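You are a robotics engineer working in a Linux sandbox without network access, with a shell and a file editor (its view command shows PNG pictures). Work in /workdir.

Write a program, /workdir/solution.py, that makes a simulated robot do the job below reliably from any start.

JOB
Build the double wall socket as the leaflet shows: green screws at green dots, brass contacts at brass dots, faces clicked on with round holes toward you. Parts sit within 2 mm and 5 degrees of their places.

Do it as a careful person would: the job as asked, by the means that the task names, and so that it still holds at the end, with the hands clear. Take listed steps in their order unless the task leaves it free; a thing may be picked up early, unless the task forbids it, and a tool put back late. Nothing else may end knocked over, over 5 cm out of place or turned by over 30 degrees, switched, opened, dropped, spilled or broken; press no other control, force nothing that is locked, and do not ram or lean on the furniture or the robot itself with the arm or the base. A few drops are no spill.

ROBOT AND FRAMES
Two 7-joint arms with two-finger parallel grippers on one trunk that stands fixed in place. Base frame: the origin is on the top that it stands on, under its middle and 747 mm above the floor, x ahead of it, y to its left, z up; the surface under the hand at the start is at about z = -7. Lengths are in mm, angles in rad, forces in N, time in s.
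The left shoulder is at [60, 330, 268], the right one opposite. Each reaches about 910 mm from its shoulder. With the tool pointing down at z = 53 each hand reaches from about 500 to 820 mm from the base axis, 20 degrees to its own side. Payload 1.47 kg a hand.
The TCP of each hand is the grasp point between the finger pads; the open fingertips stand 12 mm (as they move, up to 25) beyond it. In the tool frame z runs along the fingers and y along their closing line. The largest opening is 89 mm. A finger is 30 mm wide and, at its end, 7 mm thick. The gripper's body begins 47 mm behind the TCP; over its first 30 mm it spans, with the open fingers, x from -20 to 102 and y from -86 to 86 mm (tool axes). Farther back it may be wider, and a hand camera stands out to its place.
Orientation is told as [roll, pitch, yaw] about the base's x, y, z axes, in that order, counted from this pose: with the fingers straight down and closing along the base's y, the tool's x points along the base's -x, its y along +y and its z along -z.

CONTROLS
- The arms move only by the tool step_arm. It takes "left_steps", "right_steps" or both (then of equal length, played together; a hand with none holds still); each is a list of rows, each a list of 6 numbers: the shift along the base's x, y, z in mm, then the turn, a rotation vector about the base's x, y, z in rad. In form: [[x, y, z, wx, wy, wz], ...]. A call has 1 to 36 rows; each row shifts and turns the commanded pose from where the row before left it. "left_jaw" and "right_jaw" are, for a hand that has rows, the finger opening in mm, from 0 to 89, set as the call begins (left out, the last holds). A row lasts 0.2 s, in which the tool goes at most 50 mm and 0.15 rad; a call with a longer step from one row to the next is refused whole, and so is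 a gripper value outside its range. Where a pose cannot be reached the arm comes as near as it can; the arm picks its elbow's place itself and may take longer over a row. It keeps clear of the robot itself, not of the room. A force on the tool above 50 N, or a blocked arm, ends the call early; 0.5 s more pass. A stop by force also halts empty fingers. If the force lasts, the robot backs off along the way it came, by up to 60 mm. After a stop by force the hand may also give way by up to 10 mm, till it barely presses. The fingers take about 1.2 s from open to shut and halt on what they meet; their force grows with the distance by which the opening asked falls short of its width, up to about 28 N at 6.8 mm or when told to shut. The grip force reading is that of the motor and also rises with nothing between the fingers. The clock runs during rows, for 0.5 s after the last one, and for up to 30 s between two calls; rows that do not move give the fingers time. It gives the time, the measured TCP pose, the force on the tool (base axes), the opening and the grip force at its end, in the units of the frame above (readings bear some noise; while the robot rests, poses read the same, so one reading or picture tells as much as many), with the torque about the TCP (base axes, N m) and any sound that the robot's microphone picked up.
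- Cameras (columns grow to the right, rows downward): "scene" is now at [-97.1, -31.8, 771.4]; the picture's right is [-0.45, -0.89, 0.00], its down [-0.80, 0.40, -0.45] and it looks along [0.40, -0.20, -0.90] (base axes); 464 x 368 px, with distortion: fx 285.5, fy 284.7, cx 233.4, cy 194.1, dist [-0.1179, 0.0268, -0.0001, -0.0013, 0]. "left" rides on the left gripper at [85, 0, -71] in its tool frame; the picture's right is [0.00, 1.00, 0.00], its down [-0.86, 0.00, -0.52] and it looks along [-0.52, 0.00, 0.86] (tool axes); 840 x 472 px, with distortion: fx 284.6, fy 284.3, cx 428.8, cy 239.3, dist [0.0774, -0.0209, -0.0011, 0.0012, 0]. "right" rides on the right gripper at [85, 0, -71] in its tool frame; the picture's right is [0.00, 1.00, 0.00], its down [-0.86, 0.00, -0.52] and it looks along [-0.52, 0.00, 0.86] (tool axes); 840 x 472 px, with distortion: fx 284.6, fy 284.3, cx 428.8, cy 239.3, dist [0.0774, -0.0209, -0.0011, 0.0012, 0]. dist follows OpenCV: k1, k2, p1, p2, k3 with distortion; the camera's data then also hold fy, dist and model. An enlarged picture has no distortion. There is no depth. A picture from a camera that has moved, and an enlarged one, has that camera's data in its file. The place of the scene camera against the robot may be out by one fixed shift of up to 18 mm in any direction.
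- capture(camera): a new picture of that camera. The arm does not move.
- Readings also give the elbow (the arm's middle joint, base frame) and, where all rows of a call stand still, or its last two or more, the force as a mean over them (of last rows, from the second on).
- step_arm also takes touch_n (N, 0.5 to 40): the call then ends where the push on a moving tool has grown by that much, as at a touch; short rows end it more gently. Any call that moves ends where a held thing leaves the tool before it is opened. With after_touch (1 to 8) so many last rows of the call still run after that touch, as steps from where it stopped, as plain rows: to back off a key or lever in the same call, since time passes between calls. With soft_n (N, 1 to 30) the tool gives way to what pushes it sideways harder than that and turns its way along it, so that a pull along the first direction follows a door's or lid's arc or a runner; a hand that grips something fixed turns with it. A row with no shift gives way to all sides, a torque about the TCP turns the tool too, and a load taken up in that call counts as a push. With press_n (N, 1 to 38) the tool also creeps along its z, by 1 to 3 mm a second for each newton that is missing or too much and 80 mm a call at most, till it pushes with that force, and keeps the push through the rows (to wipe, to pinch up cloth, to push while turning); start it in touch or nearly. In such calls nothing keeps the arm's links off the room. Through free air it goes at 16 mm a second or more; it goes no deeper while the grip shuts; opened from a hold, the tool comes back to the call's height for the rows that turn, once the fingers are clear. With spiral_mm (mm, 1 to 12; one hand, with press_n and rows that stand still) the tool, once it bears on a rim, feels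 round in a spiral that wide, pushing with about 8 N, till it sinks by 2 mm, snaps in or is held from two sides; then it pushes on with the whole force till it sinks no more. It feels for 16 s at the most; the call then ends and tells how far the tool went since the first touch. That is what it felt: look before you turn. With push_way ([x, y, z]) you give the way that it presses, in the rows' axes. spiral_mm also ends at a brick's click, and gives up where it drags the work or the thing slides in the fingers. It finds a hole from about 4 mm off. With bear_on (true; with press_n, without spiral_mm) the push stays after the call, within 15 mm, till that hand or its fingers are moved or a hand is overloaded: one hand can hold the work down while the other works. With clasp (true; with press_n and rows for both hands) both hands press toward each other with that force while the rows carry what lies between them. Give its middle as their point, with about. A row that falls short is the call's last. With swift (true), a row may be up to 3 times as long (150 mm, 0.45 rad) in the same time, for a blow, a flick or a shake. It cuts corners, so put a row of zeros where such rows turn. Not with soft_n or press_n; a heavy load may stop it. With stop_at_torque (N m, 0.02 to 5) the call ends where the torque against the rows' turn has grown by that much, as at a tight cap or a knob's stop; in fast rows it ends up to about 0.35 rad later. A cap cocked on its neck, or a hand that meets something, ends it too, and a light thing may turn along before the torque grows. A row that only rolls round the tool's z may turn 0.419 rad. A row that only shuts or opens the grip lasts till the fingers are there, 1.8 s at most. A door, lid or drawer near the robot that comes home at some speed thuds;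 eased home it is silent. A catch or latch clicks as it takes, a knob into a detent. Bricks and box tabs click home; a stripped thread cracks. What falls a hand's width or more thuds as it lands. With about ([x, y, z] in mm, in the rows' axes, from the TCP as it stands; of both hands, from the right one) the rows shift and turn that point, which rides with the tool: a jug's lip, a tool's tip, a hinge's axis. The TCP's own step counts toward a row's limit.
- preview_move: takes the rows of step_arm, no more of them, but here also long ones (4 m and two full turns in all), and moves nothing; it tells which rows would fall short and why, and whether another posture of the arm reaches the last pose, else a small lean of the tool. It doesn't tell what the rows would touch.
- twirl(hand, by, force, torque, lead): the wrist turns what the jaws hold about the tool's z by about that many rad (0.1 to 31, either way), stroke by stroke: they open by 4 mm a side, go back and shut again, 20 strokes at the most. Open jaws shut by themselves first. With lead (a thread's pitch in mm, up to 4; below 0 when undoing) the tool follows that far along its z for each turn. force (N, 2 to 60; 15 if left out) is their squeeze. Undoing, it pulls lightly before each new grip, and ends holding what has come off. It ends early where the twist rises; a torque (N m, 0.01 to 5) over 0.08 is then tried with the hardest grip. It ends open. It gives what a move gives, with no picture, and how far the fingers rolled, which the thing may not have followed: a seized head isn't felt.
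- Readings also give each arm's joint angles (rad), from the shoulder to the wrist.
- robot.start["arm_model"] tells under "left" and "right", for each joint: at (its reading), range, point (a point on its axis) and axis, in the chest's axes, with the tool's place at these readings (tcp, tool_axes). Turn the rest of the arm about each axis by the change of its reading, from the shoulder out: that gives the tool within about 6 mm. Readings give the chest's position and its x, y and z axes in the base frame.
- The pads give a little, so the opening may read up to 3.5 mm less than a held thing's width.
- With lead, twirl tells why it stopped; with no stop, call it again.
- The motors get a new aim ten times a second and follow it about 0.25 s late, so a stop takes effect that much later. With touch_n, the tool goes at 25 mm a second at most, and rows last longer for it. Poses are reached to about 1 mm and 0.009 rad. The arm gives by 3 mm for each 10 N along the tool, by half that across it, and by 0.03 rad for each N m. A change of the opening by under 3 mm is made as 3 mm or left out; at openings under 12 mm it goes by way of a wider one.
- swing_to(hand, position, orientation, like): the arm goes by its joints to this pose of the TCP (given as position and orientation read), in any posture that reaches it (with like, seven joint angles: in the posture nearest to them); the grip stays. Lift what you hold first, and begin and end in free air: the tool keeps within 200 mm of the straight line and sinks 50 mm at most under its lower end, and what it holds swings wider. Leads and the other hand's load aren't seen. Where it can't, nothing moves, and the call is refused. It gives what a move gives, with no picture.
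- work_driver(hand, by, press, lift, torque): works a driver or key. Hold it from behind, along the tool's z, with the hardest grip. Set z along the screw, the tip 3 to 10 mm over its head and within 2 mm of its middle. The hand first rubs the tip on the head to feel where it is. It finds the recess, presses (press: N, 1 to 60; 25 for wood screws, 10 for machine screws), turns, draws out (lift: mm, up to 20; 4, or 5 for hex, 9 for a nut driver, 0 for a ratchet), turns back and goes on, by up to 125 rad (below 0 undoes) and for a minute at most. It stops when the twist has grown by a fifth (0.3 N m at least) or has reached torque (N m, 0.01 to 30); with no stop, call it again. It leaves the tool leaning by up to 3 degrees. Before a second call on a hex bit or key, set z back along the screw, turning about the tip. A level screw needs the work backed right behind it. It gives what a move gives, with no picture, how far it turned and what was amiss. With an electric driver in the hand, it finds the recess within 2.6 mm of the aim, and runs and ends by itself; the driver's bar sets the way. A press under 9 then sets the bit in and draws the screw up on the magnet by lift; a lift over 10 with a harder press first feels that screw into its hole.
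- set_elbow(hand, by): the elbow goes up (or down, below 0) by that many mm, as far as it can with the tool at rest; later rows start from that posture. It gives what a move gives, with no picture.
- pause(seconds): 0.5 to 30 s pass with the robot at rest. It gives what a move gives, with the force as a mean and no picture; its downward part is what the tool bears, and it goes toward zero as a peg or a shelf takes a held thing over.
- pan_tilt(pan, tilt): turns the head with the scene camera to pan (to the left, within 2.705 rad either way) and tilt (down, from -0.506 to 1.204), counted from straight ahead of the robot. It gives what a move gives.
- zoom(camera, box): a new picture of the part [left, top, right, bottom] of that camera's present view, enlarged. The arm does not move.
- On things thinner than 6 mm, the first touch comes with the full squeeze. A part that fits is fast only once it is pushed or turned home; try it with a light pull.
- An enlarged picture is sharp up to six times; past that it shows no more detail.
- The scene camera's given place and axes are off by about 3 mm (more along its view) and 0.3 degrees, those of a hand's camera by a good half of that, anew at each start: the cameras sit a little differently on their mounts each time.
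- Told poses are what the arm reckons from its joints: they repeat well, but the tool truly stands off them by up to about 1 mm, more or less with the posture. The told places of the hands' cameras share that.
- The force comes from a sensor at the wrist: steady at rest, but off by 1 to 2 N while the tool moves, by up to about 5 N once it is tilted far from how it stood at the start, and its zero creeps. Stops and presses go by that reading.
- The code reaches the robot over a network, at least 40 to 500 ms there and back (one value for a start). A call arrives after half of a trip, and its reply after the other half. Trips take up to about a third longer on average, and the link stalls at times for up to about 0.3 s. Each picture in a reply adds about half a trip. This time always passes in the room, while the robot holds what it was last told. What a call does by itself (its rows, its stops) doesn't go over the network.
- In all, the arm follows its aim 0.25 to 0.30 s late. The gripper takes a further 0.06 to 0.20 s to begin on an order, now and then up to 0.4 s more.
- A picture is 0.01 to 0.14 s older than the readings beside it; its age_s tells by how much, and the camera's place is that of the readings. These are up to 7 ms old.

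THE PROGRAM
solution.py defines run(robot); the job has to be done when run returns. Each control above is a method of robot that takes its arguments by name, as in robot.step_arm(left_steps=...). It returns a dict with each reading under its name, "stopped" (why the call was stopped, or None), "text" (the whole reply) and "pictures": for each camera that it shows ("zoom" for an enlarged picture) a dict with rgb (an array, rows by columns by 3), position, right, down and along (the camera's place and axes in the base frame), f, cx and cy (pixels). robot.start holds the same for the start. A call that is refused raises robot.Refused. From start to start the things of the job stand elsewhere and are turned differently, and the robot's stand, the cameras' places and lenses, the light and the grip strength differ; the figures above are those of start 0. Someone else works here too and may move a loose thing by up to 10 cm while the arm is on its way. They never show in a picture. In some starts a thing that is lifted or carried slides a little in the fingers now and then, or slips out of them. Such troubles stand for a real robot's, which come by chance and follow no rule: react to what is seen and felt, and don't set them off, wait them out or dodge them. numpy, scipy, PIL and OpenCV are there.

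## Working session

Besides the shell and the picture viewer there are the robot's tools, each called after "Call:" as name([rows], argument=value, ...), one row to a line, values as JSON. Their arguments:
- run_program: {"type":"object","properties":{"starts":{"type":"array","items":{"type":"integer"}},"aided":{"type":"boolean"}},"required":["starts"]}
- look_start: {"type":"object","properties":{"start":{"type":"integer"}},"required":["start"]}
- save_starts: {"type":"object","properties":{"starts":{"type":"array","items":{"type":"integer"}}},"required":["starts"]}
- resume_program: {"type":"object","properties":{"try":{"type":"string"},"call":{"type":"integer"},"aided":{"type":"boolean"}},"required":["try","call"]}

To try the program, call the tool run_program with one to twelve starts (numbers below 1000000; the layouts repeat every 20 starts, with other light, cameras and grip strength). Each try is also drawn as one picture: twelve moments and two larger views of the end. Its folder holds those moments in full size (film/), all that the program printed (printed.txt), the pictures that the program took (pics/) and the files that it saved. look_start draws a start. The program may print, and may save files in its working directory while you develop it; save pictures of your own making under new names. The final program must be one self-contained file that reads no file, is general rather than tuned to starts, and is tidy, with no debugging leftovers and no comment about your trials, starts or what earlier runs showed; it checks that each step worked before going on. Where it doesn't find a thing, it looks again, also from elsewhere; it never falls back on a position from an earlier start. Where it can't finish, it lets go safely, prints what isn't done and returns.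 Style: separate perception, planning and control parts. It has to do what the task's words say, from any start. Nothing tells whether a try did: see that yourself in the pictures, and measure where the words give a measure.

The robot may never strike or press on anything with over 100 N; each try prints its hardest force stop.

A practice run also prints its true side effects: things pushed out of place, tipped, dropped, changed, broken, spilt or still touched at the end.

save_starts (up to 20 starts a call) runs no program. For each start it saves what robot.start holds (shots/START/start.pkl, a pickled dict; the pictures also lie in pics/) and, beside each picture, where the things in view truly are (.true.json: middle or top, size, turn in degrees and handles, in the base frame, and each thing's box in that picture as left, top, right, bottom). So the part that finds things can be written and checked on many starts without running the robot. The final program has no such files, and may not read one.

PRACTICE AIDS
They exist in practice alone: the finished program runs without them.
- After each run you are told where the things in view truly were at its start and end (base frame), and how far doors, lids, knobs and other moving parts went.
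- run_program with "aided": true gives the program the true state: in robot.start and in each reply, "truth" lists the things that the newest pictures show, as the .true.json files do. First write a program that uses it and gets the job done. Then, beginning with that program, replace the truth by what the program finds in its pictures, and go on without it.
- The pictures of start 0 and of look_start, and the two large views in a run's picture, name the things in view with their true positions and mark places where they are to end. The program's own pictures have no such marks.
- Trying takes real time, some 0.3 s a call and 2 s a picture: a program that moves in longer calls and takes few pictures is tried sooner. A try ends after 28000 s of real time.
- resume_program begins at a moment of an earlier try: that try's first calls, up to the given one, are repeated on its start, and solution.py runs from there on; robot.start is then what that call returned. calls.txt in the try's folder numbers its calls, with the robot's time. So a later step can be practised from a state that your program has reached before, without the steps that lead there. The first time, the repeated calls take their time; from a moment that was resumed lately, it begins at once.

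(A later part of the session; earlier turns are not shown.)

```bash
cd /workdir/dev; wc -l src/*; cat src/00_head.py src/40_plan.py
```

```text
   206 src/00_head.py
   173 src/10_models.py
   179 src/20_fit.py
   428 src/30_find.py
   224 src/40_plan.py
   259 src/50_grasp.py
   221 src/60_control.py
   522 src/70_job.py
  2212 total
"""Builds the double wall socket with two arms.

The file has five parts: geometry, part models, perception, planning and control, followed by the job itself.
Lengths are in mm and angles in rad. A pose is a 4 x 4 matrix in the base frame unless its name says otherwise.
"""
import itertools
from collections import Counter
from contextlib import suppress
from dataclasses import dataclass, field, replace
from functools import cached_property, lru_cache

import cv2
import numpy as np
from scipy.spatial import ConvexHull
from scipy.spatial.transform import Rotation

# ======================================================================================================================
# Geometry
# ======================================================================================================================

PI = np.pi
UP = np.array([0.0, 0.0, 1.0])
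HALF_TURN = np.diag([-1.0, -1.0, 1.0, 1.0])


def pose(shift=(0, 0, 0), turn=(0, 0, 0)):
    """The pose with this origin and this rotation vector."""
    result = np.eye(4)
    result[:3, :3] = cv2.Rodrigues(np.array(turn, float))[0]
    result[:3, 3] = shift
    return result


def flat_pose(place, yaw):
    return pose(place, (0, 0, yaw))


def frame_of(place, axes):
    """The pose with this origin whose x, y and z axes are, as nearly as can be, the three given."""
    return pose(place, Rotation.from_matrix(np.array(axes, float).T).as_rotvec())


def inverse(frame):
    return np.linalg.inv(frame)


def apply(frame, points):
    return np.asarray(points, float) @ frame[:3, :3].T + frame[:3, 3]


def origin(frame):
    return frame[:3, 3].copy()


def shifted(frame, shift):
    """The frame moved by a shift given in base axes."""
    return pose(shift) @ frame


def raised(frame, height):
    return shifted(frame, UP * height)


def at_height(frame, height):
    return raised(frame, height - frame[2, 3])


def yaw_of(frame):
    return np.arctan2(frame[1, 0], frame[0, 0])


def tilt_of(frame):
    return np.arccos(np.clip(frame[2, 2], -1, 1))


def turn_between(first, second):
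    """The shortest rotation vector, in base axes, from one frame's attitude to another's."""
    return Rotation.from_matrix(second[:3, :3] @ first[:3, :3].T).as_rotvec()


def twist_of(frame):
    """A frame's origin and rotation vector as six numbers."""
    return np.r_[origin(frame), turn_between(np.eye(4), frame)]


def gap(first, second):
    """Distance and angle between two frames."""
    return np.linalg.norm(origin(second) - origin(first)), np.linalg.norm(turn_between(first, second))


def level_gap(first, second):
    """The distance between points as seen from above."""
    return np.linalg.norm(np.asarray(first)[..., :2] - np.asarray(second)[..., :2], axis=-1)


def wrap(angle):
    return (angle + PI) % (2 * PI) - PI


def unit(vectors):
    vectors = np.asarray(vectors, float)
    return vectors / np.maximum(np.linalg.norm(vectors, axis=-1, keepdims=True), 1e-9)


def block(xs, ys, zs):
    """The corners of a box; a single number stands for the span from minus to plus that number."""
    return np.array(list(itertools.product(*[(-s, s) if np.isscalar(s) else s for s in (xs, ys, zs)])), float)


def prism(outline, axis, span):
    """The corners of a convex outline drawn out along one axis."""
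    return np.vstack([np.insert(np.array(outline, float), axis, end, axis=1) for end in span])


def bevelled(xs, ys, zs, bevels):
    """The corners of a box whose top edges at low x, high x, low y and high y are cut back at 45 degrees."""
    layers = [block(xs, ys, [zs[0]])]
    for depth in sorted({0.0, *bevels}):
        cut = np.maximum(np.array(bevels) - depth, 0)
        layers.append(block((xs[0] + cut[0], xs[1] - cut[1]), (ys[0] + cut[2], ys[1] - cut[3]), [zs[1] - depth]))
    return np.vstack(layers)


def mirrored(items, axis):
    flip = np.where(np.arange(3) == axis, -1.0, 1.0)
    return [*items, *[item * flip for item in items]]


def ring(centre, radii):
    angles = np.linspace(0, 2 * PI, 21)
    return np.array(centre) + np.c_[np.c_[np.cos(angles), np.sin(angles)] * radii, 0 * angles]


def rectangle(centre, half_x, half_y):
    return np.array(centre) + np.array([[1, 1, 0], [-1, 1, 0], [-1, -1, 0], [1, -1, 0], [1, 1, 0]]) * [half_x, half_y, 0]


class Shape:
    """A rigid thing made of convex solids, with lines (prints, holes) on its surface."""

    def __init__(self, solids, marks=(), spacing=2.0, fewest=1):
        self.solids, self.marks = solids, marks
        self.spacing, self.fewest = spacing, fewest  # of the points on each line
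        self.corners = np.vstack(solids)
        self.hulls = [ConvexHull(solid) for solid in solids]
        faces = [np.unique(hull.equations.round(5), axis=0) for hull in self.hulls]
        most = max(map(len, faces))
        self.planes = np.array([np.resize(planes, (most, 4)) for planes in faces], np.float32)
        self.middle = (self.corners.min(0) + self.corners.max(0)) / 2
        self.radius = np.linalg.norm(self.corners - self.middle, axis=1).max()

    def heights(self, points):
        """Signed distances (solid, face, point) of points over the faces."""
        return self.planes[..., :3] @ np.asarray(points, np.float32).T + self.planes[..., 3:]

    def distance(self, points):
        """A lower bound on each point's distance from the shape; negative inside."""
        return self.heights(points).max(1).min(0)

    def hides(self, eye, points):
        """For each point, whether the shape lies between it and the eye (both in the shape's frame)."""
        near, far = self.heights(points) + 0.04, self.heights([eye]) + 0.04
        crossing = near / np.where(near == far, 1e-6, near - far)
        enter = np.where(near > 0, np.where(far > 0, 2, crossing), 0).max(1)
        leave = np.where((near <= 0) & (far > 0), crossing, 1).min(1)
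        return (enter < leave).any(0)

    def creases(self):
        for solid, hull in zip(self.solids, self.hulls):
            for face, neighbours in enumerate(hull.neighbors):
                for apex, other in enumerate(neighbours):
                    if face < other and hull.equations[face, :3] @ hull.equations[other, :3] < 0.9:
                        yield solid[np.delete(hull.simplices[face], apex)]

    def sample(self, segments):
        points, tangents = [np.empty((0, 3))], [np.empty((0, 3))]
        for start, end in segments:
            count = max(self.fewest, round(np.linalg.norm(end - start) / self.spacing))
            points.append(start + np.outer((np.arange(count) + 0.5) / count, end - start))
            tangents.append(np.tile(unit(end - start), (count, 1)))
        return np.vstack(points), np.vstack(tangents)

    @cached_property
    def surface(self):
        """Points spread evenly over the outside, and the normals there."""
        triangles = np.vstack([solid[hull.simplices] for solid, hull in zip(self.solids, self.hulls)])
        normals = np.vstack([hull.equations[:, :3] for hull in self.hulls])
        areas = np.linalg.norm(np.cross(triangles[:, 1] - triangles[:, 0], triangles[:, 2] - triangles[:, 0]), axis=1)
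        random = np.random.default_rng(0)
        chosen = random.choice(len(areas), 3000, p=areas / areas.sum())
        points = (triangles[chosen] * random.dirichlet((1, 1, 1), 3000)[..., None]).sum(1)
        outside = self.distance(points + 0.05 * normals[chosen]) > 0
        return points[outside], normals[chosen][outside]

    @cached_property
    def edges(self):
        """Points and tangents along every line that a camera can see; seams between flush solids are left out."""
        points, tangents = self.sample(self.creases())
        side = unit(np.cross(tangents, [0.31, 0.53, 0.79]))
        inside = np.mean([self.distance(points + 0.1 * (side * np.cos(a) + np.cross(tangents, side) * np.sin(a))) < 0
                          for a in np.arange(24) * PI / 12], axis=0)
        keep = np.flatnonzero((np.abs(inside - 0.5) > 0.06) & (inside < 0.95))
        keep = keep[np.unique(points[keep].round(1), axis=0, return_index=True)[1]]
        printed = self.sample(pair for mark in self.marks for pair in zip(mark, mark[1:]))
        return np.vstack([points[keep], printed[0]]), np.vstack([tangents[keep], printed[1]])

# ======================================================================================================================
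# Planning
# ======================================================================================================================

DOWN = np.diag([-1.0, 1.0, -1.0, 1.0])  # the tool's attitude at zero roll, pitch and yaw
HIGH = 370.0  # at this TCP height the hand clears everything on the table
HEADROOM = 52.0  # over the table, what travels clears the parts and the jig
OVERVIEW = 107.0  # from this TCP height over the table, the camera sees the jig past the fingers
STAND_OFF = 90.0  # from this far back, a hand reaches for a part in the other hand
TIGHT_ELBOW, STRAIGHT_ELBOW, STRAIGHT_WRIST = 3.08, 0.7, 0.22  # beyond these joint angles the arm is hard to steer
CRAMPED = 1.5  # the cost of a posture with no room to spare
LEEWAY = np.array([15, 0, 0, 0])  # how far the clearances may fall below zero: the robot is modelled on the large side
TURNS = np.array([0, 1, -1, 2, -2, 3, -3, 4]) * PI / 4
RANDOM = np.random.default_rng(0)

# Spheres (centre, radius) round the fingers, the gripper's body, its camera and the flange, in the tool frame.
HAND_SPHERES = np.array([(0, 0, 0, 34), (0, 0, -72, 28), (0, 48, -56, 28), (0, -48, -56, 28), (45, 0, -78, 28),
                         (80, 0, -72, 28), (0, 0, -120, 50), (0, 0, -185, 44), (0, 0, -245, 40)], float)


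def tool_pose(place, yaw, lean=(0, 0)):
    """The tool pointing down, turned by yaw, then leant by a level rotation vector."""
    return pose(place, (*lean, 0)) @ flat_pose((0, 0, 0), yaw) @ DOWN


def yaw_and_lean(tool):
    lean = unit(np.cross(UP, -tool[:3, 2])) * tilt_of(tool @ DOWN)
    return yaw_of(pose(turn=-lean) @ tool @ DOWN), lean[:2]


def drawn_back(tool, distance):
    return tool @ pose((0, 0, -distance))


def backed_off(tool, rise):
    """The tool drawn back along its fingers until it is that much higher."""
    return drawn_back(tool, -rise / tool[2, 2])


def line(start, goal, step, turn_step):
    """Evenly spaced poses after start up to goal."""
    shift, turn = origin(goal) - origin(start), turn_between(start, goal)
    count = max(1, int(np.ceil(max(np.linalg.norm(shift) / step, np.linalg.norm(turn) / turn_step))))
    attitude = shifted(start, -origin(start))
    return [pose(origin(start) + shift * share, turn * share) @ attitude for share in np.arange(1, count + 1) / count]


class Chain:
    """The kinematics of one arm."""

    def __init__(self, start, hand):
        model = start["arm_model"][hand]
        chest = frame_of(start["chest position"], start["chest axes"])
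        self.home = np.array(model["at"])
        self.low, self.high = np.array(model["range"]).T
        self.points = apply(chest, model["point"])
        self.axes = unit(model["axis"]) @ chest[:3, :3].T
        self.tool = chest @ frame_of(model["tcp"], model["tool_axes"])
        self.cross = np.cross(np.eye(3), self.axes[:, None])
        self.base = self.points[0, :2]
        self.sense = -np.sign(self.axes[0, 2])  # the two arms count their upright joints in opposite ways
        # What the arm keeps off, as (place, heights, radius): the mast, its foot, both bases and the parked upper arm.
        side, other = np.sign(self.base[1]), self.base * [1, -1]
        self.columns = [((0, 0), (0, 800), 18), ((0, 0), (0, 45), 52), (self.base, (0, 280), 80), (other, (0, 280), 78),
                        (other + (40 + 17 * side, 75 * side), (253, 560), 58)]

    def forward(self, angles):
        """The tool pose, and a point on each joint's axis with its direction."""
        change = (angles - self.home)[:, None, None]
        turns = np.eye(3) + np.sin(change) * self.cross + (1 - np.cos(change)) * self.cross @ self.cross
        frame, points, axes = np.eye(4), np.empty((7, 3)), np.empty((7, 3))
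        turn, shift = frame[:3, :3], frame[:3, 3]
        for joint in range(7):
            points[joint], axes[joint] = turn @ self.points[joint] + shift, turn @ self.axes[joint]
            turn[:] = turn @ turns[joint]
            shift[:] = points[joint] - turn @ self.points[joint]
        return frame @ self.tool, points, axes

    def solve(self, angles, goal):
        """The posture that reaches goal with the least joint motion, or None if that leaves a joint's range."""
        for _ in range(25):
            tool, points, axes = self.forward(angles)
            miss = np.r_[(origin(goal) - origin(tool)) / 300, turn_between(tool, goal)]
            if np.abs(miss).max() < 2e-3:
                return angles if self.slack(angles) > 0 else None
            jacobian = np.vstack([np.cross(axes, origin(tool) - points).T / 300, axes.T])
            step = jacobian.T @ np.linalg.solve(jacobian @ jacobian.T + 1e-3 * np.eye(6), miss)
            angles = angles + step / max(1, np.abs(step).max() / 0.4)
        return None

    def slack(self, angles):
        return min((angles - self.low).min(), (self.high - angles).min())

    def bearing(self, tool):
        """Distance and direction of the tool from the arm's base."""
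        offset = origin(tool)[:2] - self.base
        return np.linalg.norm(offset), np.arctan2(offset[1], offset[0])

    def natural(self, goal):
        """The posture with the elbow up that reaches goal, or None."""
        direction = self.bearing(goal @ pose((0, 0, -200)))[1]
        wrist = wrap(yaw_and_lean(goal)[0] - direction - PI)
        return self.solve(np.array([-self.sense * direction, 0, 0, 2.2, 0, 1, self.sense * wrist]), goal)


def column_distance(points, place, heights):
    """Distances of points from an upright line segment."""
    return np.hypot(np.linalg.norm(points[:, :2] - place, axis=1), points[:, 2] - np.clip(points[:, 2], *heights))


def clearances(bench, chain, angles):
    """The arm's room to the rest of the robot, to the leaflets, to table and jig (but for the fingers), and in its joints."""
    tool, joints, _ = chain.forward(angles)
    centres = np.vstack([apply(tool, HAND_SPHERES[:, :3]), np.linspace(joints[5], joints[3], 5)])
    radii = np.r_[HAND_SPHERES[:, 3], [48] * 5]
    robot = [column_distance(centres, place, heights) - radius for place, heights, radius in chain.columns]
    below = [centres[:, 2] - bench.table - 20,
             *[JIG_SPACE.distance(apply(inverse(jig.pose), centres)) for jig in bench.all_of(JIG)]]
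    play = min(TIGHT_ELBOW - angles[3], angles[3] - STRAIGHT_ELBOW, angles[5] - STRAIGHT_WRIST, chain.slack(angles) - 0.04)
    return np.array([(robot - radii).min(), (bench.tall_distance(centres) - radii).min() - 8, (below - radii)[:, 1:].min(),
                     180 * play])


def posture_cost(bench, chain, angles):
    """How cramped a posture is; infinite if there is none or the arm has no room for it."""
    if angles is None:
        return np.inf
    room = clearances(bench, chain, angles)
    return np.interp(room.min(), (-LEEWAY[0], 0, 30), (5, CRAMPED, 0)) if (room > -LEEWAY).all() else np.inf


def load_clearances(bench, chain, points):
    """The room that the fingers and what they hold have to the robot's feet, to the leaflets and over the work."""
    feet = min(column_distance(points, place, (0, 300)).min() for place in (chain.base, chain.base * [1, -1], (0, 0)))
    return np.array([feet - 60, bench.tall_distance(points).min() - 8, points[:, 2].min() - bench.table - HEADROOM + 5])


class Router:
    """Finds clear paths for an arm with its load, which is given as points in the tool frame.

    The robot picks the least joint motion for each step, so a path that is taken backwards retraces its postures.
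    """

    def __init__(self, bench, chain, load):
        self.bench, self.chain, self.load = bench, chain, load

    def room(self, angles):
        points = apply(self.chain.forward(angles)[0], self.load)
        return np.r_[clearances(self.bench, self.chain, angles), load_clearances(self.bench, self.chain, points)]

    def can_swing(self, angles, last):
        """Whether the arm has room to go from one posture to another with all joints turning evenly."""
        rooms = [self.room(posture) for posture in np.linspace(angles, last, 3 + int(np.abs(last - angles).max() / 0.2))]
        return (np.min(rooms, axis=0) >= np.minimum(np.minimum(rooms[0], rooms[-1]) - 2, 0)).all()

    def trace(self, angles, path):
        """The posture at the end of a path, or None if the path is more cramped anywhere than where it begins."""
        least = np.minimum(self.room(angles) - 2, 0)
        for tool in path:
            angles = self.chain.solve(angles, tool)
            if angles is None or (self.room(angles) < least).any():
                return None
        return angles

    def direct(self, angles, start, goal):
        """Clear paths between two poses over the work, lowest first, each with the posture it ends in."""
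        for level in (None, 190.0, HIGH):
            ends = [tool if level is None else at_height(tool, max(level, tool[2, 3])) for tool in (start, goal)]
            for crossing in crossings(self.chain, angles, *ends):
                crossing = [raised(tool, max(0, self.bench.table + HEADROOM - 3 - apply(tool, self.load)[:, 2].min()))
                            for tool in [ends[0], *crossing]]
                path = [*line(start, crossing[0], 60, 0.3), *crossing[1:], *line(crossing[-1], goal, 60, 0.3)]
                last = self.trace(angles, path)
                if last is not None:
                    yield path, last

    def winding(self, angles, start, goal):
        """Like direct, but after the first the paths begin with a few random steps, which lead out of a cramped place."""
        tree, fresh = [([start], angles)], True
        for _ in range(250):
            path, posture = tree[-1]
            for rest, last in itertools.islice(self.direct(posture, path[-1], goal), int(fresh)):
                yield path + rest, last
            path, posture = tree[RANDOM.integers(len(tree), size=2).max()]
            shift, turn = RANDOM.normal([(0, 0, 15), (0, 0, 0)], [[35], [0.2]]) * RANDOM.uniform(0.4, 1.3)
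            aside = pose(origin(path[-1]) + shift, turn)
            leg = line(path[-1], aside @ shifted(path[-1], -origin(path[-1])), 20, 0.12)
            posture = self.trace(posture, leg)
            fresh = posture is not None
            if fresh:
                tree.append((path + leg, posture))

    def approaches(self, goal):
        """Paths that lead from an open place in front of the arm to goal and end with the elbow up.

        Each comes with the posture in which it has to begin.
        """
        angles, base = self.chain.natural(goal), self.chain.base
        for share in (0.4, 1.0, 0.4) if np.isfinite(posture_cost(self.bench, self.chain, angles)) else ():
            halt = (base[0] + 290, share * base[1], 200)
            yaw = self.chain.bearing(pose(halt))[1] + PI + 0.8 * self.chain.sense * angles[6]
            for path, posture in itertools.islice(self.winding(angles, goal, tool_pose(halt, yaw)), 1):
                yield path[::-1], posture


def crossings(chain, angles, start, goal):
    """Ways from start to goal, straight and curved round the arm's base; the wrist turns the way that it has room."""
    (yaw, lean), (last_yaw, last_lean) = yaw_and_lean(start), yaw_and_lean(goal)
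    (radius, direction), (last_radius, last_direction) = chain.bearing(start), chain.bearing(goal)
    wrist = chain.sense * angles[6] - (last_direction - direction)
    spin = wrap(wrist + last_yaw - yaw) - wrist
    count = 2 + int(max(gap(start, goal)[0] / 45, abs(spin) / 0.3, np.linalg.norm(last_lean - lean) / 0.15))
    shares = np.arange(1, count + 1) / count
    straight = origin(start) + np.outer(shares, origin(goal) - origin(start))
    directions = direction + shares * (last_direction - direction)
    for bulge in (None, 0, 90, -90):
        places = straight.copy()
        if bulge is not None:
            radii = radius + shares * (last_radius - radius) + bulge * np.sin(PI * shares)
            places[:, :2] = chain.base + radii[:, None] * np.c_[np.cos(directions), np.sin(directions)]
        yield [tool_pose(place, yaw + share * spin, lean + share * (last_lean - lean))
               for place, share in zip(places, shares)]
```

```bash
cd /workdir/dev; cat src/50_grasp.py
```

```text
PITCHES = np.radians([0, 15, -15, 25, -25, 35, -35, 45, -45, 55, -55, 64, -64])  # of the fingers about their closing line
SLIDES = (0, 5.5, -5.5, 11, -11, 18, -18)  # of the fingers along a site


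@dataclass
class Grasp:
    tool: np.ndarray
    width: float  # of the part between the pads
    opening: float  # with which the fingers come down
    cost: float


@lru_cache(maxsize=64)
def finger_points(opening):
    fingers = finger_shape(opening)
    return np.vstack([fingers.corners, fingers.sample(fingers.creases())[0][::4]])


def finger_clearance(tool, opening, bodies):
    fingers, points = finger_shape(opening), apply(tool, finger_points(opening))
    return min((min(shape.distance(apply(inverse(place), points)).min(),
                    fingers.distance(apply(inverse(tool) @ place, shape.corners)).min()) for shape, place in bodies),
               default=np.inf)


def hold_on(thing, site, tool):
    """How well the pads hold a site: by the area that they cover of it, and by how near that is to its centre."""
    shares = np.linspace(-0.95, 0.95, 20)
    points = np.insert(np.array(list(itertools.product(shares, shares))), site.axis, 0, axis=1) * site.half
    local = apply(inverse(tool) @ thing.pose, points + site.centre)
    covered = (np.abs(local[:, 0]) < 14) & (local[:, 2] < tip_reach(2 * site.half[site.axis]) - 1)
    if not covered.any():
        return 0.0
    area = covered.mean() * 4 * np.prod(np.delete(site.half, site.axis))
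    return area / (area + 30) / (1 + np.linalg.norm(points[covered].mean(0)) / 20)


def site_poses(thing, site, heights):
    """Tool poses with a site between the pads, each with its pitch from the steepest way down."""
    centre, bottom = apply(thing.pose, site.centre), thing.corners[:, 2].min()
    tips = finger_shape(2 * site.half[site.axis], False).corners
    for side, pitch in itertools.product((1, -1), PITCHES):
        closing = side * thing.pose[:3, site.axis]
        along = unit(np.cross(UP, closing))
        tool = frame_of(centre, [along, closing, np.cross(along, closing)]) @ pose(turn=(0, pitch, 0))
        tool = tool @ pose((np.clip(14 * pitch, -10, 10), 0, -20))
        for slide, height in itertools.product(SLIDES, heights):
            yield shifted(tool, slide * along + UP * (bottom + height - apply(tool, tips)[:, 2].min())), pitch


def fitting_poses(thing):
    """The tool poses square on a part, from which it can be built in."""
    handling = thing.kind.handling
    site = handling.sites[0]
    height = handling.tip_height + tip_reach(2 * site.half[1] + 6)
    return [(thing.pose @ tool_pose((slide, site.centre[1], height), yaw), 0.0) for slide in handling.slides for yaw in (0, PI)]


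def is_steep(tool):
    """Whether the fingers point down far enough, and close levelly enough, to work on the table."""
    return tool[2, 2] < -0.4 and tool[2, 0] > -0.55 and abs(tool[2, 1]) < 0.7


def grasps(bench, thing, site, poses):
    """Those of the tool poses at which the fingers have room and find a hold."""
    width, room = 2 * site.half[site.axis], bench.room()
    bodies = [thing.body, *bench.round(thing, thing.kind.shape.radius + 40)]
    for tool, pitch in poses:
        hold = hold_on(thing, site, tool)
        if hold < 0.1 or not is_steep(tool):
            continue
        openings = [width + spare for spare in (thing.kind.handling.spare, 7, 4.5)]
        clearance, opening = max((min(finger_clearance(tool, opening, bodies), 1.5), opening) for opening in openings)
        sweep = min(finger_clearance(tool, width + spare, [thing.body]) for spare in (3, 7)) if clearance > -0.3 else -1
        if sweep > -0.3:
            tips = [(x, side * (opening / 2 + y), 25) for x in range(-15, 16, 5) for y in (2, 7) for side in (1, -1)]
            crowded = np.mean(room(apply(tool, tips)) < 0) - 0.3 * clearance + ramp(sweep, 1.3, 0)
            lever = level_gap(apply(tool, (0, 0, 20)), thing.middle)
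            yield Grasp(tool, width, opening, abs(pitch) - 2 * hold + crowded + lever / 100)


def miss_cost(bench, hand, tool):
    """How much a grasp has in common with those that have failed: the hand, the place and the attitude."""
    return sum((hand == other) + np.less(gap(tool, miss), (5, 0.1)) @ [3, 1.5] for other, miss in bench.misses)


def reach_cost(bench, chain, tool):
    """How cramped it is for the arm to work at this pose and to stand back from it; infinite where it can't."""
    cost = 0.0
    for place in [tool, raised(tool, HEADROOM), backed_off(tool, HEADROOM)][:2 if tool[2, 2] < -0.99 else 3]:
        if np.isfinite(cost):
            cost = max(cost, posture_cost(bench, chain, chain.natural(place)))
    return cost


def seat_pose(bench, step):
    """Where a step's part has to go: its seat in the jig, shifted and turned as the parts that guide it are."""
    offsets = [(0, 0, 0)] if JIG in step.guides else []
    for thing in bench.built_in():
        if thing.kind in step.guides and abs(thing.step.seat[1] - step.seat[1]) < 30:
            offset = inverse(bench.jig.pose @ pose(thing.step.seat)) @ thing.pose
            offsets.append((*offset[:2, 3], yaw_of(offset)))
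    x, y, yaw = np.mean(offsets, axis=0)
    return bench.jig.pose @ flat_pose(np.add(step.seat, (x, y, 0)), yaw)


def lies_in(thing, seat):
    """Whether a part lies about as it has to in its seat."""
    return np.less(gap(thing.pose, seat), (4, 0.1)).all()


@dataclass
class Relay:
    """How the other hand takes a part over in the air."""
    meeting: np.ndarray  # the part's pose
    grasp: Grasp  # in the part's frame


@dataclass
class Move:
    hand: str
    thing: Thing
    grasp: Grasp
    targets: list  # the poses in which the thing may be left, the best first
    cost: float
    relay: Relay = None


def fitting_moves(bench, chains, thing, seat):
    """The ways to carry a part straight to its seat; chains names the hands, the one at work first."""
    for grasp in grasps(bench, thing, thing.kind.handling.sites[0], fitting_poses(thing)):
        for rank, (hand, chain) in enumerate(chains.items()):
            cost = sum(reach_cost(bench, chain, tool) for tool in (grasp.tool, seat @ inverse(thing.pose) @ grasp.tool))
            if np.isfinite(cost):
                yield Move(hand, thing, grasp, [seat], cost + grasp.cost + 0.6 * rank)


def free_spots(bench, chains, thing):
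    """Places on the bare table with room for this thing and the hand, well apart and the handiest first."""
    points = bench.grid[::5, ::5].reshape(-1, 3) + UP * bench.table
    radius = thing.kind.shape.radius
    room = np.min([bench.room()(points),
                   *[other.plan_gaps(points) - 18 for other in bench.things if other is not thing]], axis=0)
    elbow_room = np.min([level_gap(points, (0, 0)), *[level_gap(points, chain.base) for chain in chains.values()],
                         bench.tall_distance(points) + 60], axis=0)
    cost = (0.5 * level_gap(points, thing.middle) + 0.5 * level_gap(points, bench.jig.middle)
            - 4 * np.minimum(room, radius + 25) - 5 * np.minimum(elbow_room, 230))
    cost[room < max(radius, 45)] = np.inf
    spots = []
    while np.isfinite(cost.min()) and len(spots) < 6:
        spots.append(points[cost.argmin()])
        cost[level_gap(points, spots[-1]) < 70] = np.inf
    return spots


def resting_places(bench, shape, rest, spots):
    """Poses in which a shape lies on a given side at these spots."""
    return [flat_pose(place, yaw_of(bench.jig.pose) + turn) @ resting_poses(shape)[rest] for place in spots for turn in TURNS]


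def within_reach(bench, chain, grip, width, targets):
    """The best few of a thing's resting places, all on the same side, in which the arm can leave it with this grip.

    Each comes after its cost.
    """
    for target in targets[:1]:
        tool = target @ inverse(grip)
        fall = bench.table - apply(tool, finger_shape(width, False).corners)[:, 2].min()
        if fall > 1 or not is_steep(tool):
            return []
    return cheapest(targets, [reach_cost(bench, chain, target @ inverse(grip)) for target in targets])[:8]


def cheapest(places, costs):
    """Those places that aren't cramped, each after its cost and the cheapest first; earlier ones are favoured."""
    return sorted(((cost + 0.03 * rank, place) for rank, (cost, place) in enumerate(zip(costs, places)) if cost < CRAMPED),
                  key=lambda item: item[0])


def fitting_cost(bench, chains, thing, seat):
    return min((move.cost for move in fitting_moves(bench, chains, thing, seat)), default=np.inf)


def all_grasps(bench, thing):
    """The grasps on all sites of a thing, however it lies."""
    sites = thing.kind.handling.sites
    heights = (0.8, 5, 10) if np.ptp(thing.corners[:, 2]) > 8 else (-0.1, 0.8)
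    yield from grasps(bench, thing, sites[0], fitting_poses(thing))
    for site in sites:
        if abs(thing.pose[2, site.axis]) < 0.7:
            yield from grasps(bench, thing, site, site_poses(thing, site, heights))


@lru_cache(maxsize=None)
def upright_grasps(kind):
    """The grasps, in a part's frame and the best first, with which it can be laid down upright."""
    return sorted(all_grasps(Bench(), Thing(kind, pose())), key=lambda grasp: grasp.cost)


def hands_apart(first, second):
    """Whether two hands have room at these grasps of one part, with their fingers shut and open."""
    if first.tool[:3, 2] @ second.tool[:3, 2] > 0.1:
        return False
    centres, radii = HAND_SPHERES[1:, :3], HAND_SPHERES[1:, 3]
    gaps = np.linalg.norm(apply(first.tool, centres)[:, None] - apply(second.tool, centres), axis=-1) - radii[:, None] - radii
    return gaps.min() > 20 and all(finger_clearance(first.tool, one, [(finger_shape(other), second.tool)]) > 6
                                   for one in (first.width, first.opening) for other in (second.width, second.opening))


def meeting_places(bench, giver, taker, first, second):
    """Poses of a part in the air, each after its cost, at which two arms reach these tool poses in its frame."""
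    turn = Rotation.align_vectors([unit([*(taker.base - giver.base), 0])], [unit(first[:3, 2] - second[:3, 2])])[0]
    places = [pose((x, 0, bench.table + z), (0, roll, 0)) @ pose(turn=turn.as_rotvec())
              for z in (170, 270) for x in (330, 270) for roll in np.arange(12) * PI / 6]
    places = [place for place in places if (place @ first)[2, 2] < 0.15]
    return cheapest(places, [max(posture_cost(bench, chain, chain.natural(drawn_back(place @ tool, distance)))
                                 for chain, tool in ((giver, first), (taker, second)) for distance in (0, STAND_OFF))
                             for place in places])


def direct_move(bench, chains, move):
    """The move with only those of its targets that its hand can reach, if there are any."""
    ends = within_reach(bench, chains[move.hand], inverse(move.grasp.tool) @ move.thing.pose, move.grasp.width, move.targets)
    return replace(move, targets=[place for _, place in ends], cost=move.cost + ends[0][0] + 1 / len(ends)) if ends else None


def relayed_move(bench, chains, move):
    """The move as the other hand can finish it, if it can."""
    giver, taker = [chains[hand] for hand in sorted(chains, key=lambda hand: hand != move.hand)]
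    first = replace(move.grasp, tool=inverse(move.thing.pose) @ move.grasp.tool)
    for second in itertools.islice((grasp for grasp in upright_grasps(move.thing.kind) if hands_apart(first, grasp)), 3):
        ends = within_reach(bench, taker, inverse(second.tool), second.width, move.targets)
        for _, meeting in meeting_places(bench, giver, taker, first.tool, second.tool) if ends else ():
            return replace(move, targets=[place for _, place in ends], relay=Relay(meeting, second))
    return None


def staging_move(bench, chains, thing, seat):
    """The best way, if any, to lay a part on a free spot.

    It is laid upright and handy for building in, if need be by way of the other hand; failing that, as it lies.
    """
    shape, spots = thing.kind.shape, free_spots(bench, chains, thing)
    upright, lying = [resting_places(bench, shape, rest, spots) for rest in (UPRIGHT, nearest_rest(*thing.body))]
    costs = [fitting_cost(bench, chains, Thing(thing.kind, place), seat) for place in upright]
    handy = [place for _, place in cheapest(upright, costs)]
    plans, best = [], None
    for grasp, (rank, hand) in itertools.product(all_grasps(bench, thing), enumerate(chains)):
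        cost = grasp.cost + 0.1 * rank + miss_cost(bench, hand, grasp.tool) + reach_cost(bench, chains[hand], grasp.tool)
        plans += [(finish, Move(hand, thing, grasp, targets, cost + extra))
                  for finish, targets, extra in ((direct_move, handy, 0), (relayed_move, handy, 4), (direct_move, lying, 7))]
    for finish, move in sorted(plans, key=lambda plan: plan[1].cost):
        if move.cost + 0.5 >= (best.cost if best else np.inf):
            break
        best = min(filter(None, (best, finish(bench, chains, move))), key=lambda move: move.cost, default=None)
    return best
```

```bash
cd /workdir/dev; cat src/60_control.py
```

```text
# ======================================================================================================================
# Control
# ======================================================================================================================

class Setback(Exception):
    """A step went wrong in a way that another try may mend."""


class Arm:
    """Moves one arm, works its gripper and takes pictures with its camera."""

    def __init__(self, robot, bench, hand):
        self.robot, self.bench, self.hand = robot, bench, hand
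        self.side = 1 if hand == "left" else -1
        self.chain = Chain(robot.start, hand)
        self.read(robot.start)
        self.aim = self.tool  # the commanded pose, on which the next rows build
        self.unloaded = self.force  # the force as last read in free air
        self.lens = robot.capture(camera=hand)["pictures"][hand]
        self.mount = inverse(self.tool) @ camera_pose(self.lens)
        self.correction = np.eye(4)  # from the told to the true camera
        self.parked = self.calibrated = False

    def read(self, reply):
        def reading(name):
            return np.array(reply[f"{self.hand}_{name}"], float)

        self.tool = pose(reading("position"), Rotation.from_euler("xyz", reading("orientation")).as_rotvec()) @ DOWN
        self.angles, self.force, self.opening = reading("joint angles"), reading("ft_force"), float(reading("opening"))
        self.bench.snapped |= "snap" in str(reply.get("heard"))

    def rows(self, path):
        """The steps along a path, in whole tenths of a millimetre and thousandths of a radian, so that none is lost."""
        rows, reached = [], self.aim
        for goal in path:
            shift, turn = (origin(goal) - origin(reached)).round(1), turn_between(reached, goal).round(3)
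            rows.append([*map(float, shift), *map(float, turn)])
            reached = pose(origin(reached) + shift, turn) @ shifted(reached, -origin(reached))
        return {f"{self.hand}_steps": rows}, reached

    def preview(self, path):
        """What the robot says of these poses; it names those that it would fall short of."""
        path = path[::-1][::1 + len(path) // 36][::-1]
        try:
            return self.robot.preview_move(**self.rows(path)[0])["text"]
        except self.robot.Refused:
            return "would fall short"

    def step(self, path, **options):
        """Plays poses as rows and tells why they ended early, if they did."""
        for first in range(0, len(path), 36):
            (rows, reached), start = self.rows(path[first:first + 36]), self.aim
            reply = self.robot.step_arm(**rows, **options)
            self.read(reply)
            self.aim = reached
            if reply["stopped"]:
                way = unit(origin(self.aim) - origin(start))
                on_line = shifted(self.aim, way * (way @ (origin(self.tool) - origin(self.aim))))
                self.aim = on_line if "row's line" in reply["stopped"] and near(on_line, self.tool) else self.tool
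                return reply["stopped"]
        return None

    def follow(self, path, step=35.0, turn_step=0.14):
        """Moves through free air."""
        poses = [tool for start, goal in zip([self.aim, *path], path) for tool in line(start, goal, step, turn_step)]
        for _ in range(3):
            stopped = self.step([*poses, path[-1]])
            if stopped:
                raise Setback(stopped)
            if near(self.tool, self.aim):
                self.unloaded = self.force
                return
            self.aim = self.tool
            poses = line(self.aim, path[-1], step, turn_step)
        raise Setback(f"the {self.hand} arm falls short of a pose")

    def feel(self, *legs, force=4.0):
        """Moves along legs (goal, length of a row) until it touches something or can get no farther."""
        starts = [self.aim, *[goal for goal, _ in legs]]
        stopped = self.step([tool for start, (goal, step) in zip(starts, legs) for tool in line(start, goal, step, 0.03)],
                            touch_n=force)
        if stopped and "as was asked" not in stopped:
            raise Setback(stopped)
        if not stopped and not near(self.tool, self.aim):
            self.aim = self.tool

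    def settle(self, goal):
        """Creeps to goal, and learns from where the tool ends how far the reckoned aim has drifted."""
        self.follow([goal], 1.0, 0.01)
        self.aim = shifted(self.aim, 0.5 * (origin(self.tool) - origin(self.aim)))

    def press(self, most, lowest=-np.inf):
        """From a touch, goes down step by step, giving way sideways, up to a force, a height or a snap."""
        for _ in range(20):
            push = self.force - self.unloaded
            if self.bench.snapped or push[2] > most - 4 or self.tool[2, 3] < lowest:
                return
            self.step([shifted(self.aim, [*np.clip(0.22 * push[:2], -1, 1), -1.3])])

    def wait(self):
        self.step([self.aim] * 5)

    def set_jaw(self, opening):
        self.step([self.aim], **{f"{self.hand}_jaw": float(np.clip(opening, 0, 89))})

    def open_wide(self):
        if self.opening < 85:
            self.set_jaw(89)

    def swing(self, goal, like):
        orientation = Rotation.from_matrix((goal @ DOWN)[:3, :3]).as_euler("xyz")
        reply = self.robot.swing_to(hand=self.hand, position=origin(goal).tolist(), orientation=orientation.tolist(),
                                    like=like.tolist())
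        self.read(reply)
        self.aim = self.tool
        if reply["stopped"]:
            raise Setback(reply["stopped"])

    def bend(self, router, like):
        """Swings into another posture at the same pose, unless it is about in it or there is no room."""
        if like is not None and np.abs(like - self.angles).max() > 0.25 and router.can_swing(self.angles, like):
            with suppress(self.robot.Refused):
                self.swing(self.aim, like)

    def take_route(self, routes, step, then=()):
        """Follows the first of a few routes that the robot approves, with the poses to follow then; tells if it did."""
        for path, _ in itertools.islice(routes, 8):
            if "short" not in self.preview([*path, *then]):
                self.parked = False
                self.follow(path, step)
                return True
        return False

    def travel(self, goal, load=None, then=()):
        """Goes over the work to goal if that, and the poses to follow then, can be reached; tells whether it got there."""
        tips = finger_shape(self.opening, False).corners
        step, load = (46.0, tips) if load is None else (25.0, np.vstack([tips, load]))
        router, like = Router(self.bench, self.chain, load), self.chain.natural(goal)
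        routes = (route for route in router.direct(self.angles, self.aim, goal)
                  if like is None or np.abs(route[1] - like)[:6].max() < 1.2)
        if self.take_route(routes, step, then):
            self.bend(router, like)
            return True
        for path, posture in router.approaches(goal):
            if self.take_route(router.winding(self.angles, self.aim, path[0]), step):
                self.bend(router, posture)
                if self.take_route([(path, like)], step, then):
                    return True
                if any("no clear posture" in self.preview([tool]) for tool in (goal, *then)):
                    break
        return False

    def park(self):
        """Goes up and out to its own side, where it is out of the other arm's way."""
        goal = tool_pose((self.chain.base[0] + 60, self.chain.base[1] + self.side * 380, HIGH), -self.side * PI / 2)
        if not self.parked and not self.travel(goal):
            raise Setback(f"the {self.hand} arm finds no way to its side")
        self.parked = True

    def view(self, box=None):
        """An undistorted picture of the whole field of view, or of a box in it."""
        box = box or [0, 0, *self.lens["rgb"].shape[1::-1]]
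        picture = self.robot.zoom(camera=self.hand, box=box)["pictures"]["zoom"]
        return View(picture, camera_pose(picture) @ self.correction, [(finger_shape(self.opening), self.tool)])

    def close_up(self, points, margin=0.0):
        """An enlarged picture that holds these points with a margin round them."""
        points = (points[:, None] + block(margin, margin, [0])).reshape(-1, 3)
        return self.view(zoom_box(self.lens, apply(inverse(self.tool @ self.mount), points)))

    def calibrate(self):
        """Finds from the fingers' outlines how the camera truly sits on the gripper."""
        errors = []
        for opening in (30, 50, 70, 89):
            self.set_jaw(opening)
            self.step([self.aim])
            fingers = finger_shape(self.opening, False)
            view = self.close_up(apply(self.tool, fingers.corners))
            view.screens = []
            fit = fit_pose(view, fingers, Guess(self.tool, (2.5, 2.5, 2.5, 0.003, 0.003, 0.003)))
            if fit.support > 0.3:
                errors.append(twist_of(inverse(view.camera) @ self.tool @ FINGER_SKIN @ inverse(fit.pose) @ view.camera))
        if errors:
            self.correction = pose(*np.median(errors, axis=0).reshape(2, 3))
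            self.mount = self.mount @ self.correction
            self.calibrated = True


class Team:
    """The two arms. One works while the other waits at its own side."""

    def __init__(self, robot, bench):
        self.arm, self.idle = [Arm(robot, bench, hand) for hand in ("left", "right")]

    @property
    def chains(self):
        return {arm.hand: arm.chain for arm in (self.arm, self.idle)}

    def rise(self):
        """Lifts both hands over everything; the one that is nearer to the middle is to work first."""
        self.arm, self.idle = sorted((self.arm, self.idle), key=lambda arm: arm.side * arm.tool[1, 3])
        for arm in (self.arm, self.idle):
            with suppress(Setback):
                arm.follow([at_height(arm.aim, max(HIGH, arm.aim[2, 3]))])

    def swap(self):
        self.arm, self.idle = self.idle, self.arm

    def use(self, hand):
        if hand != self.arm.hand:
            self.swap()
        self.idle.park()
        return self.arm


def near(first, second):
    """Whether two tool poses agree as well as the arm can hold a pose."""
    distance, angle = gap(first, second)
    return distance < 2.2 and angle < 0.022
```

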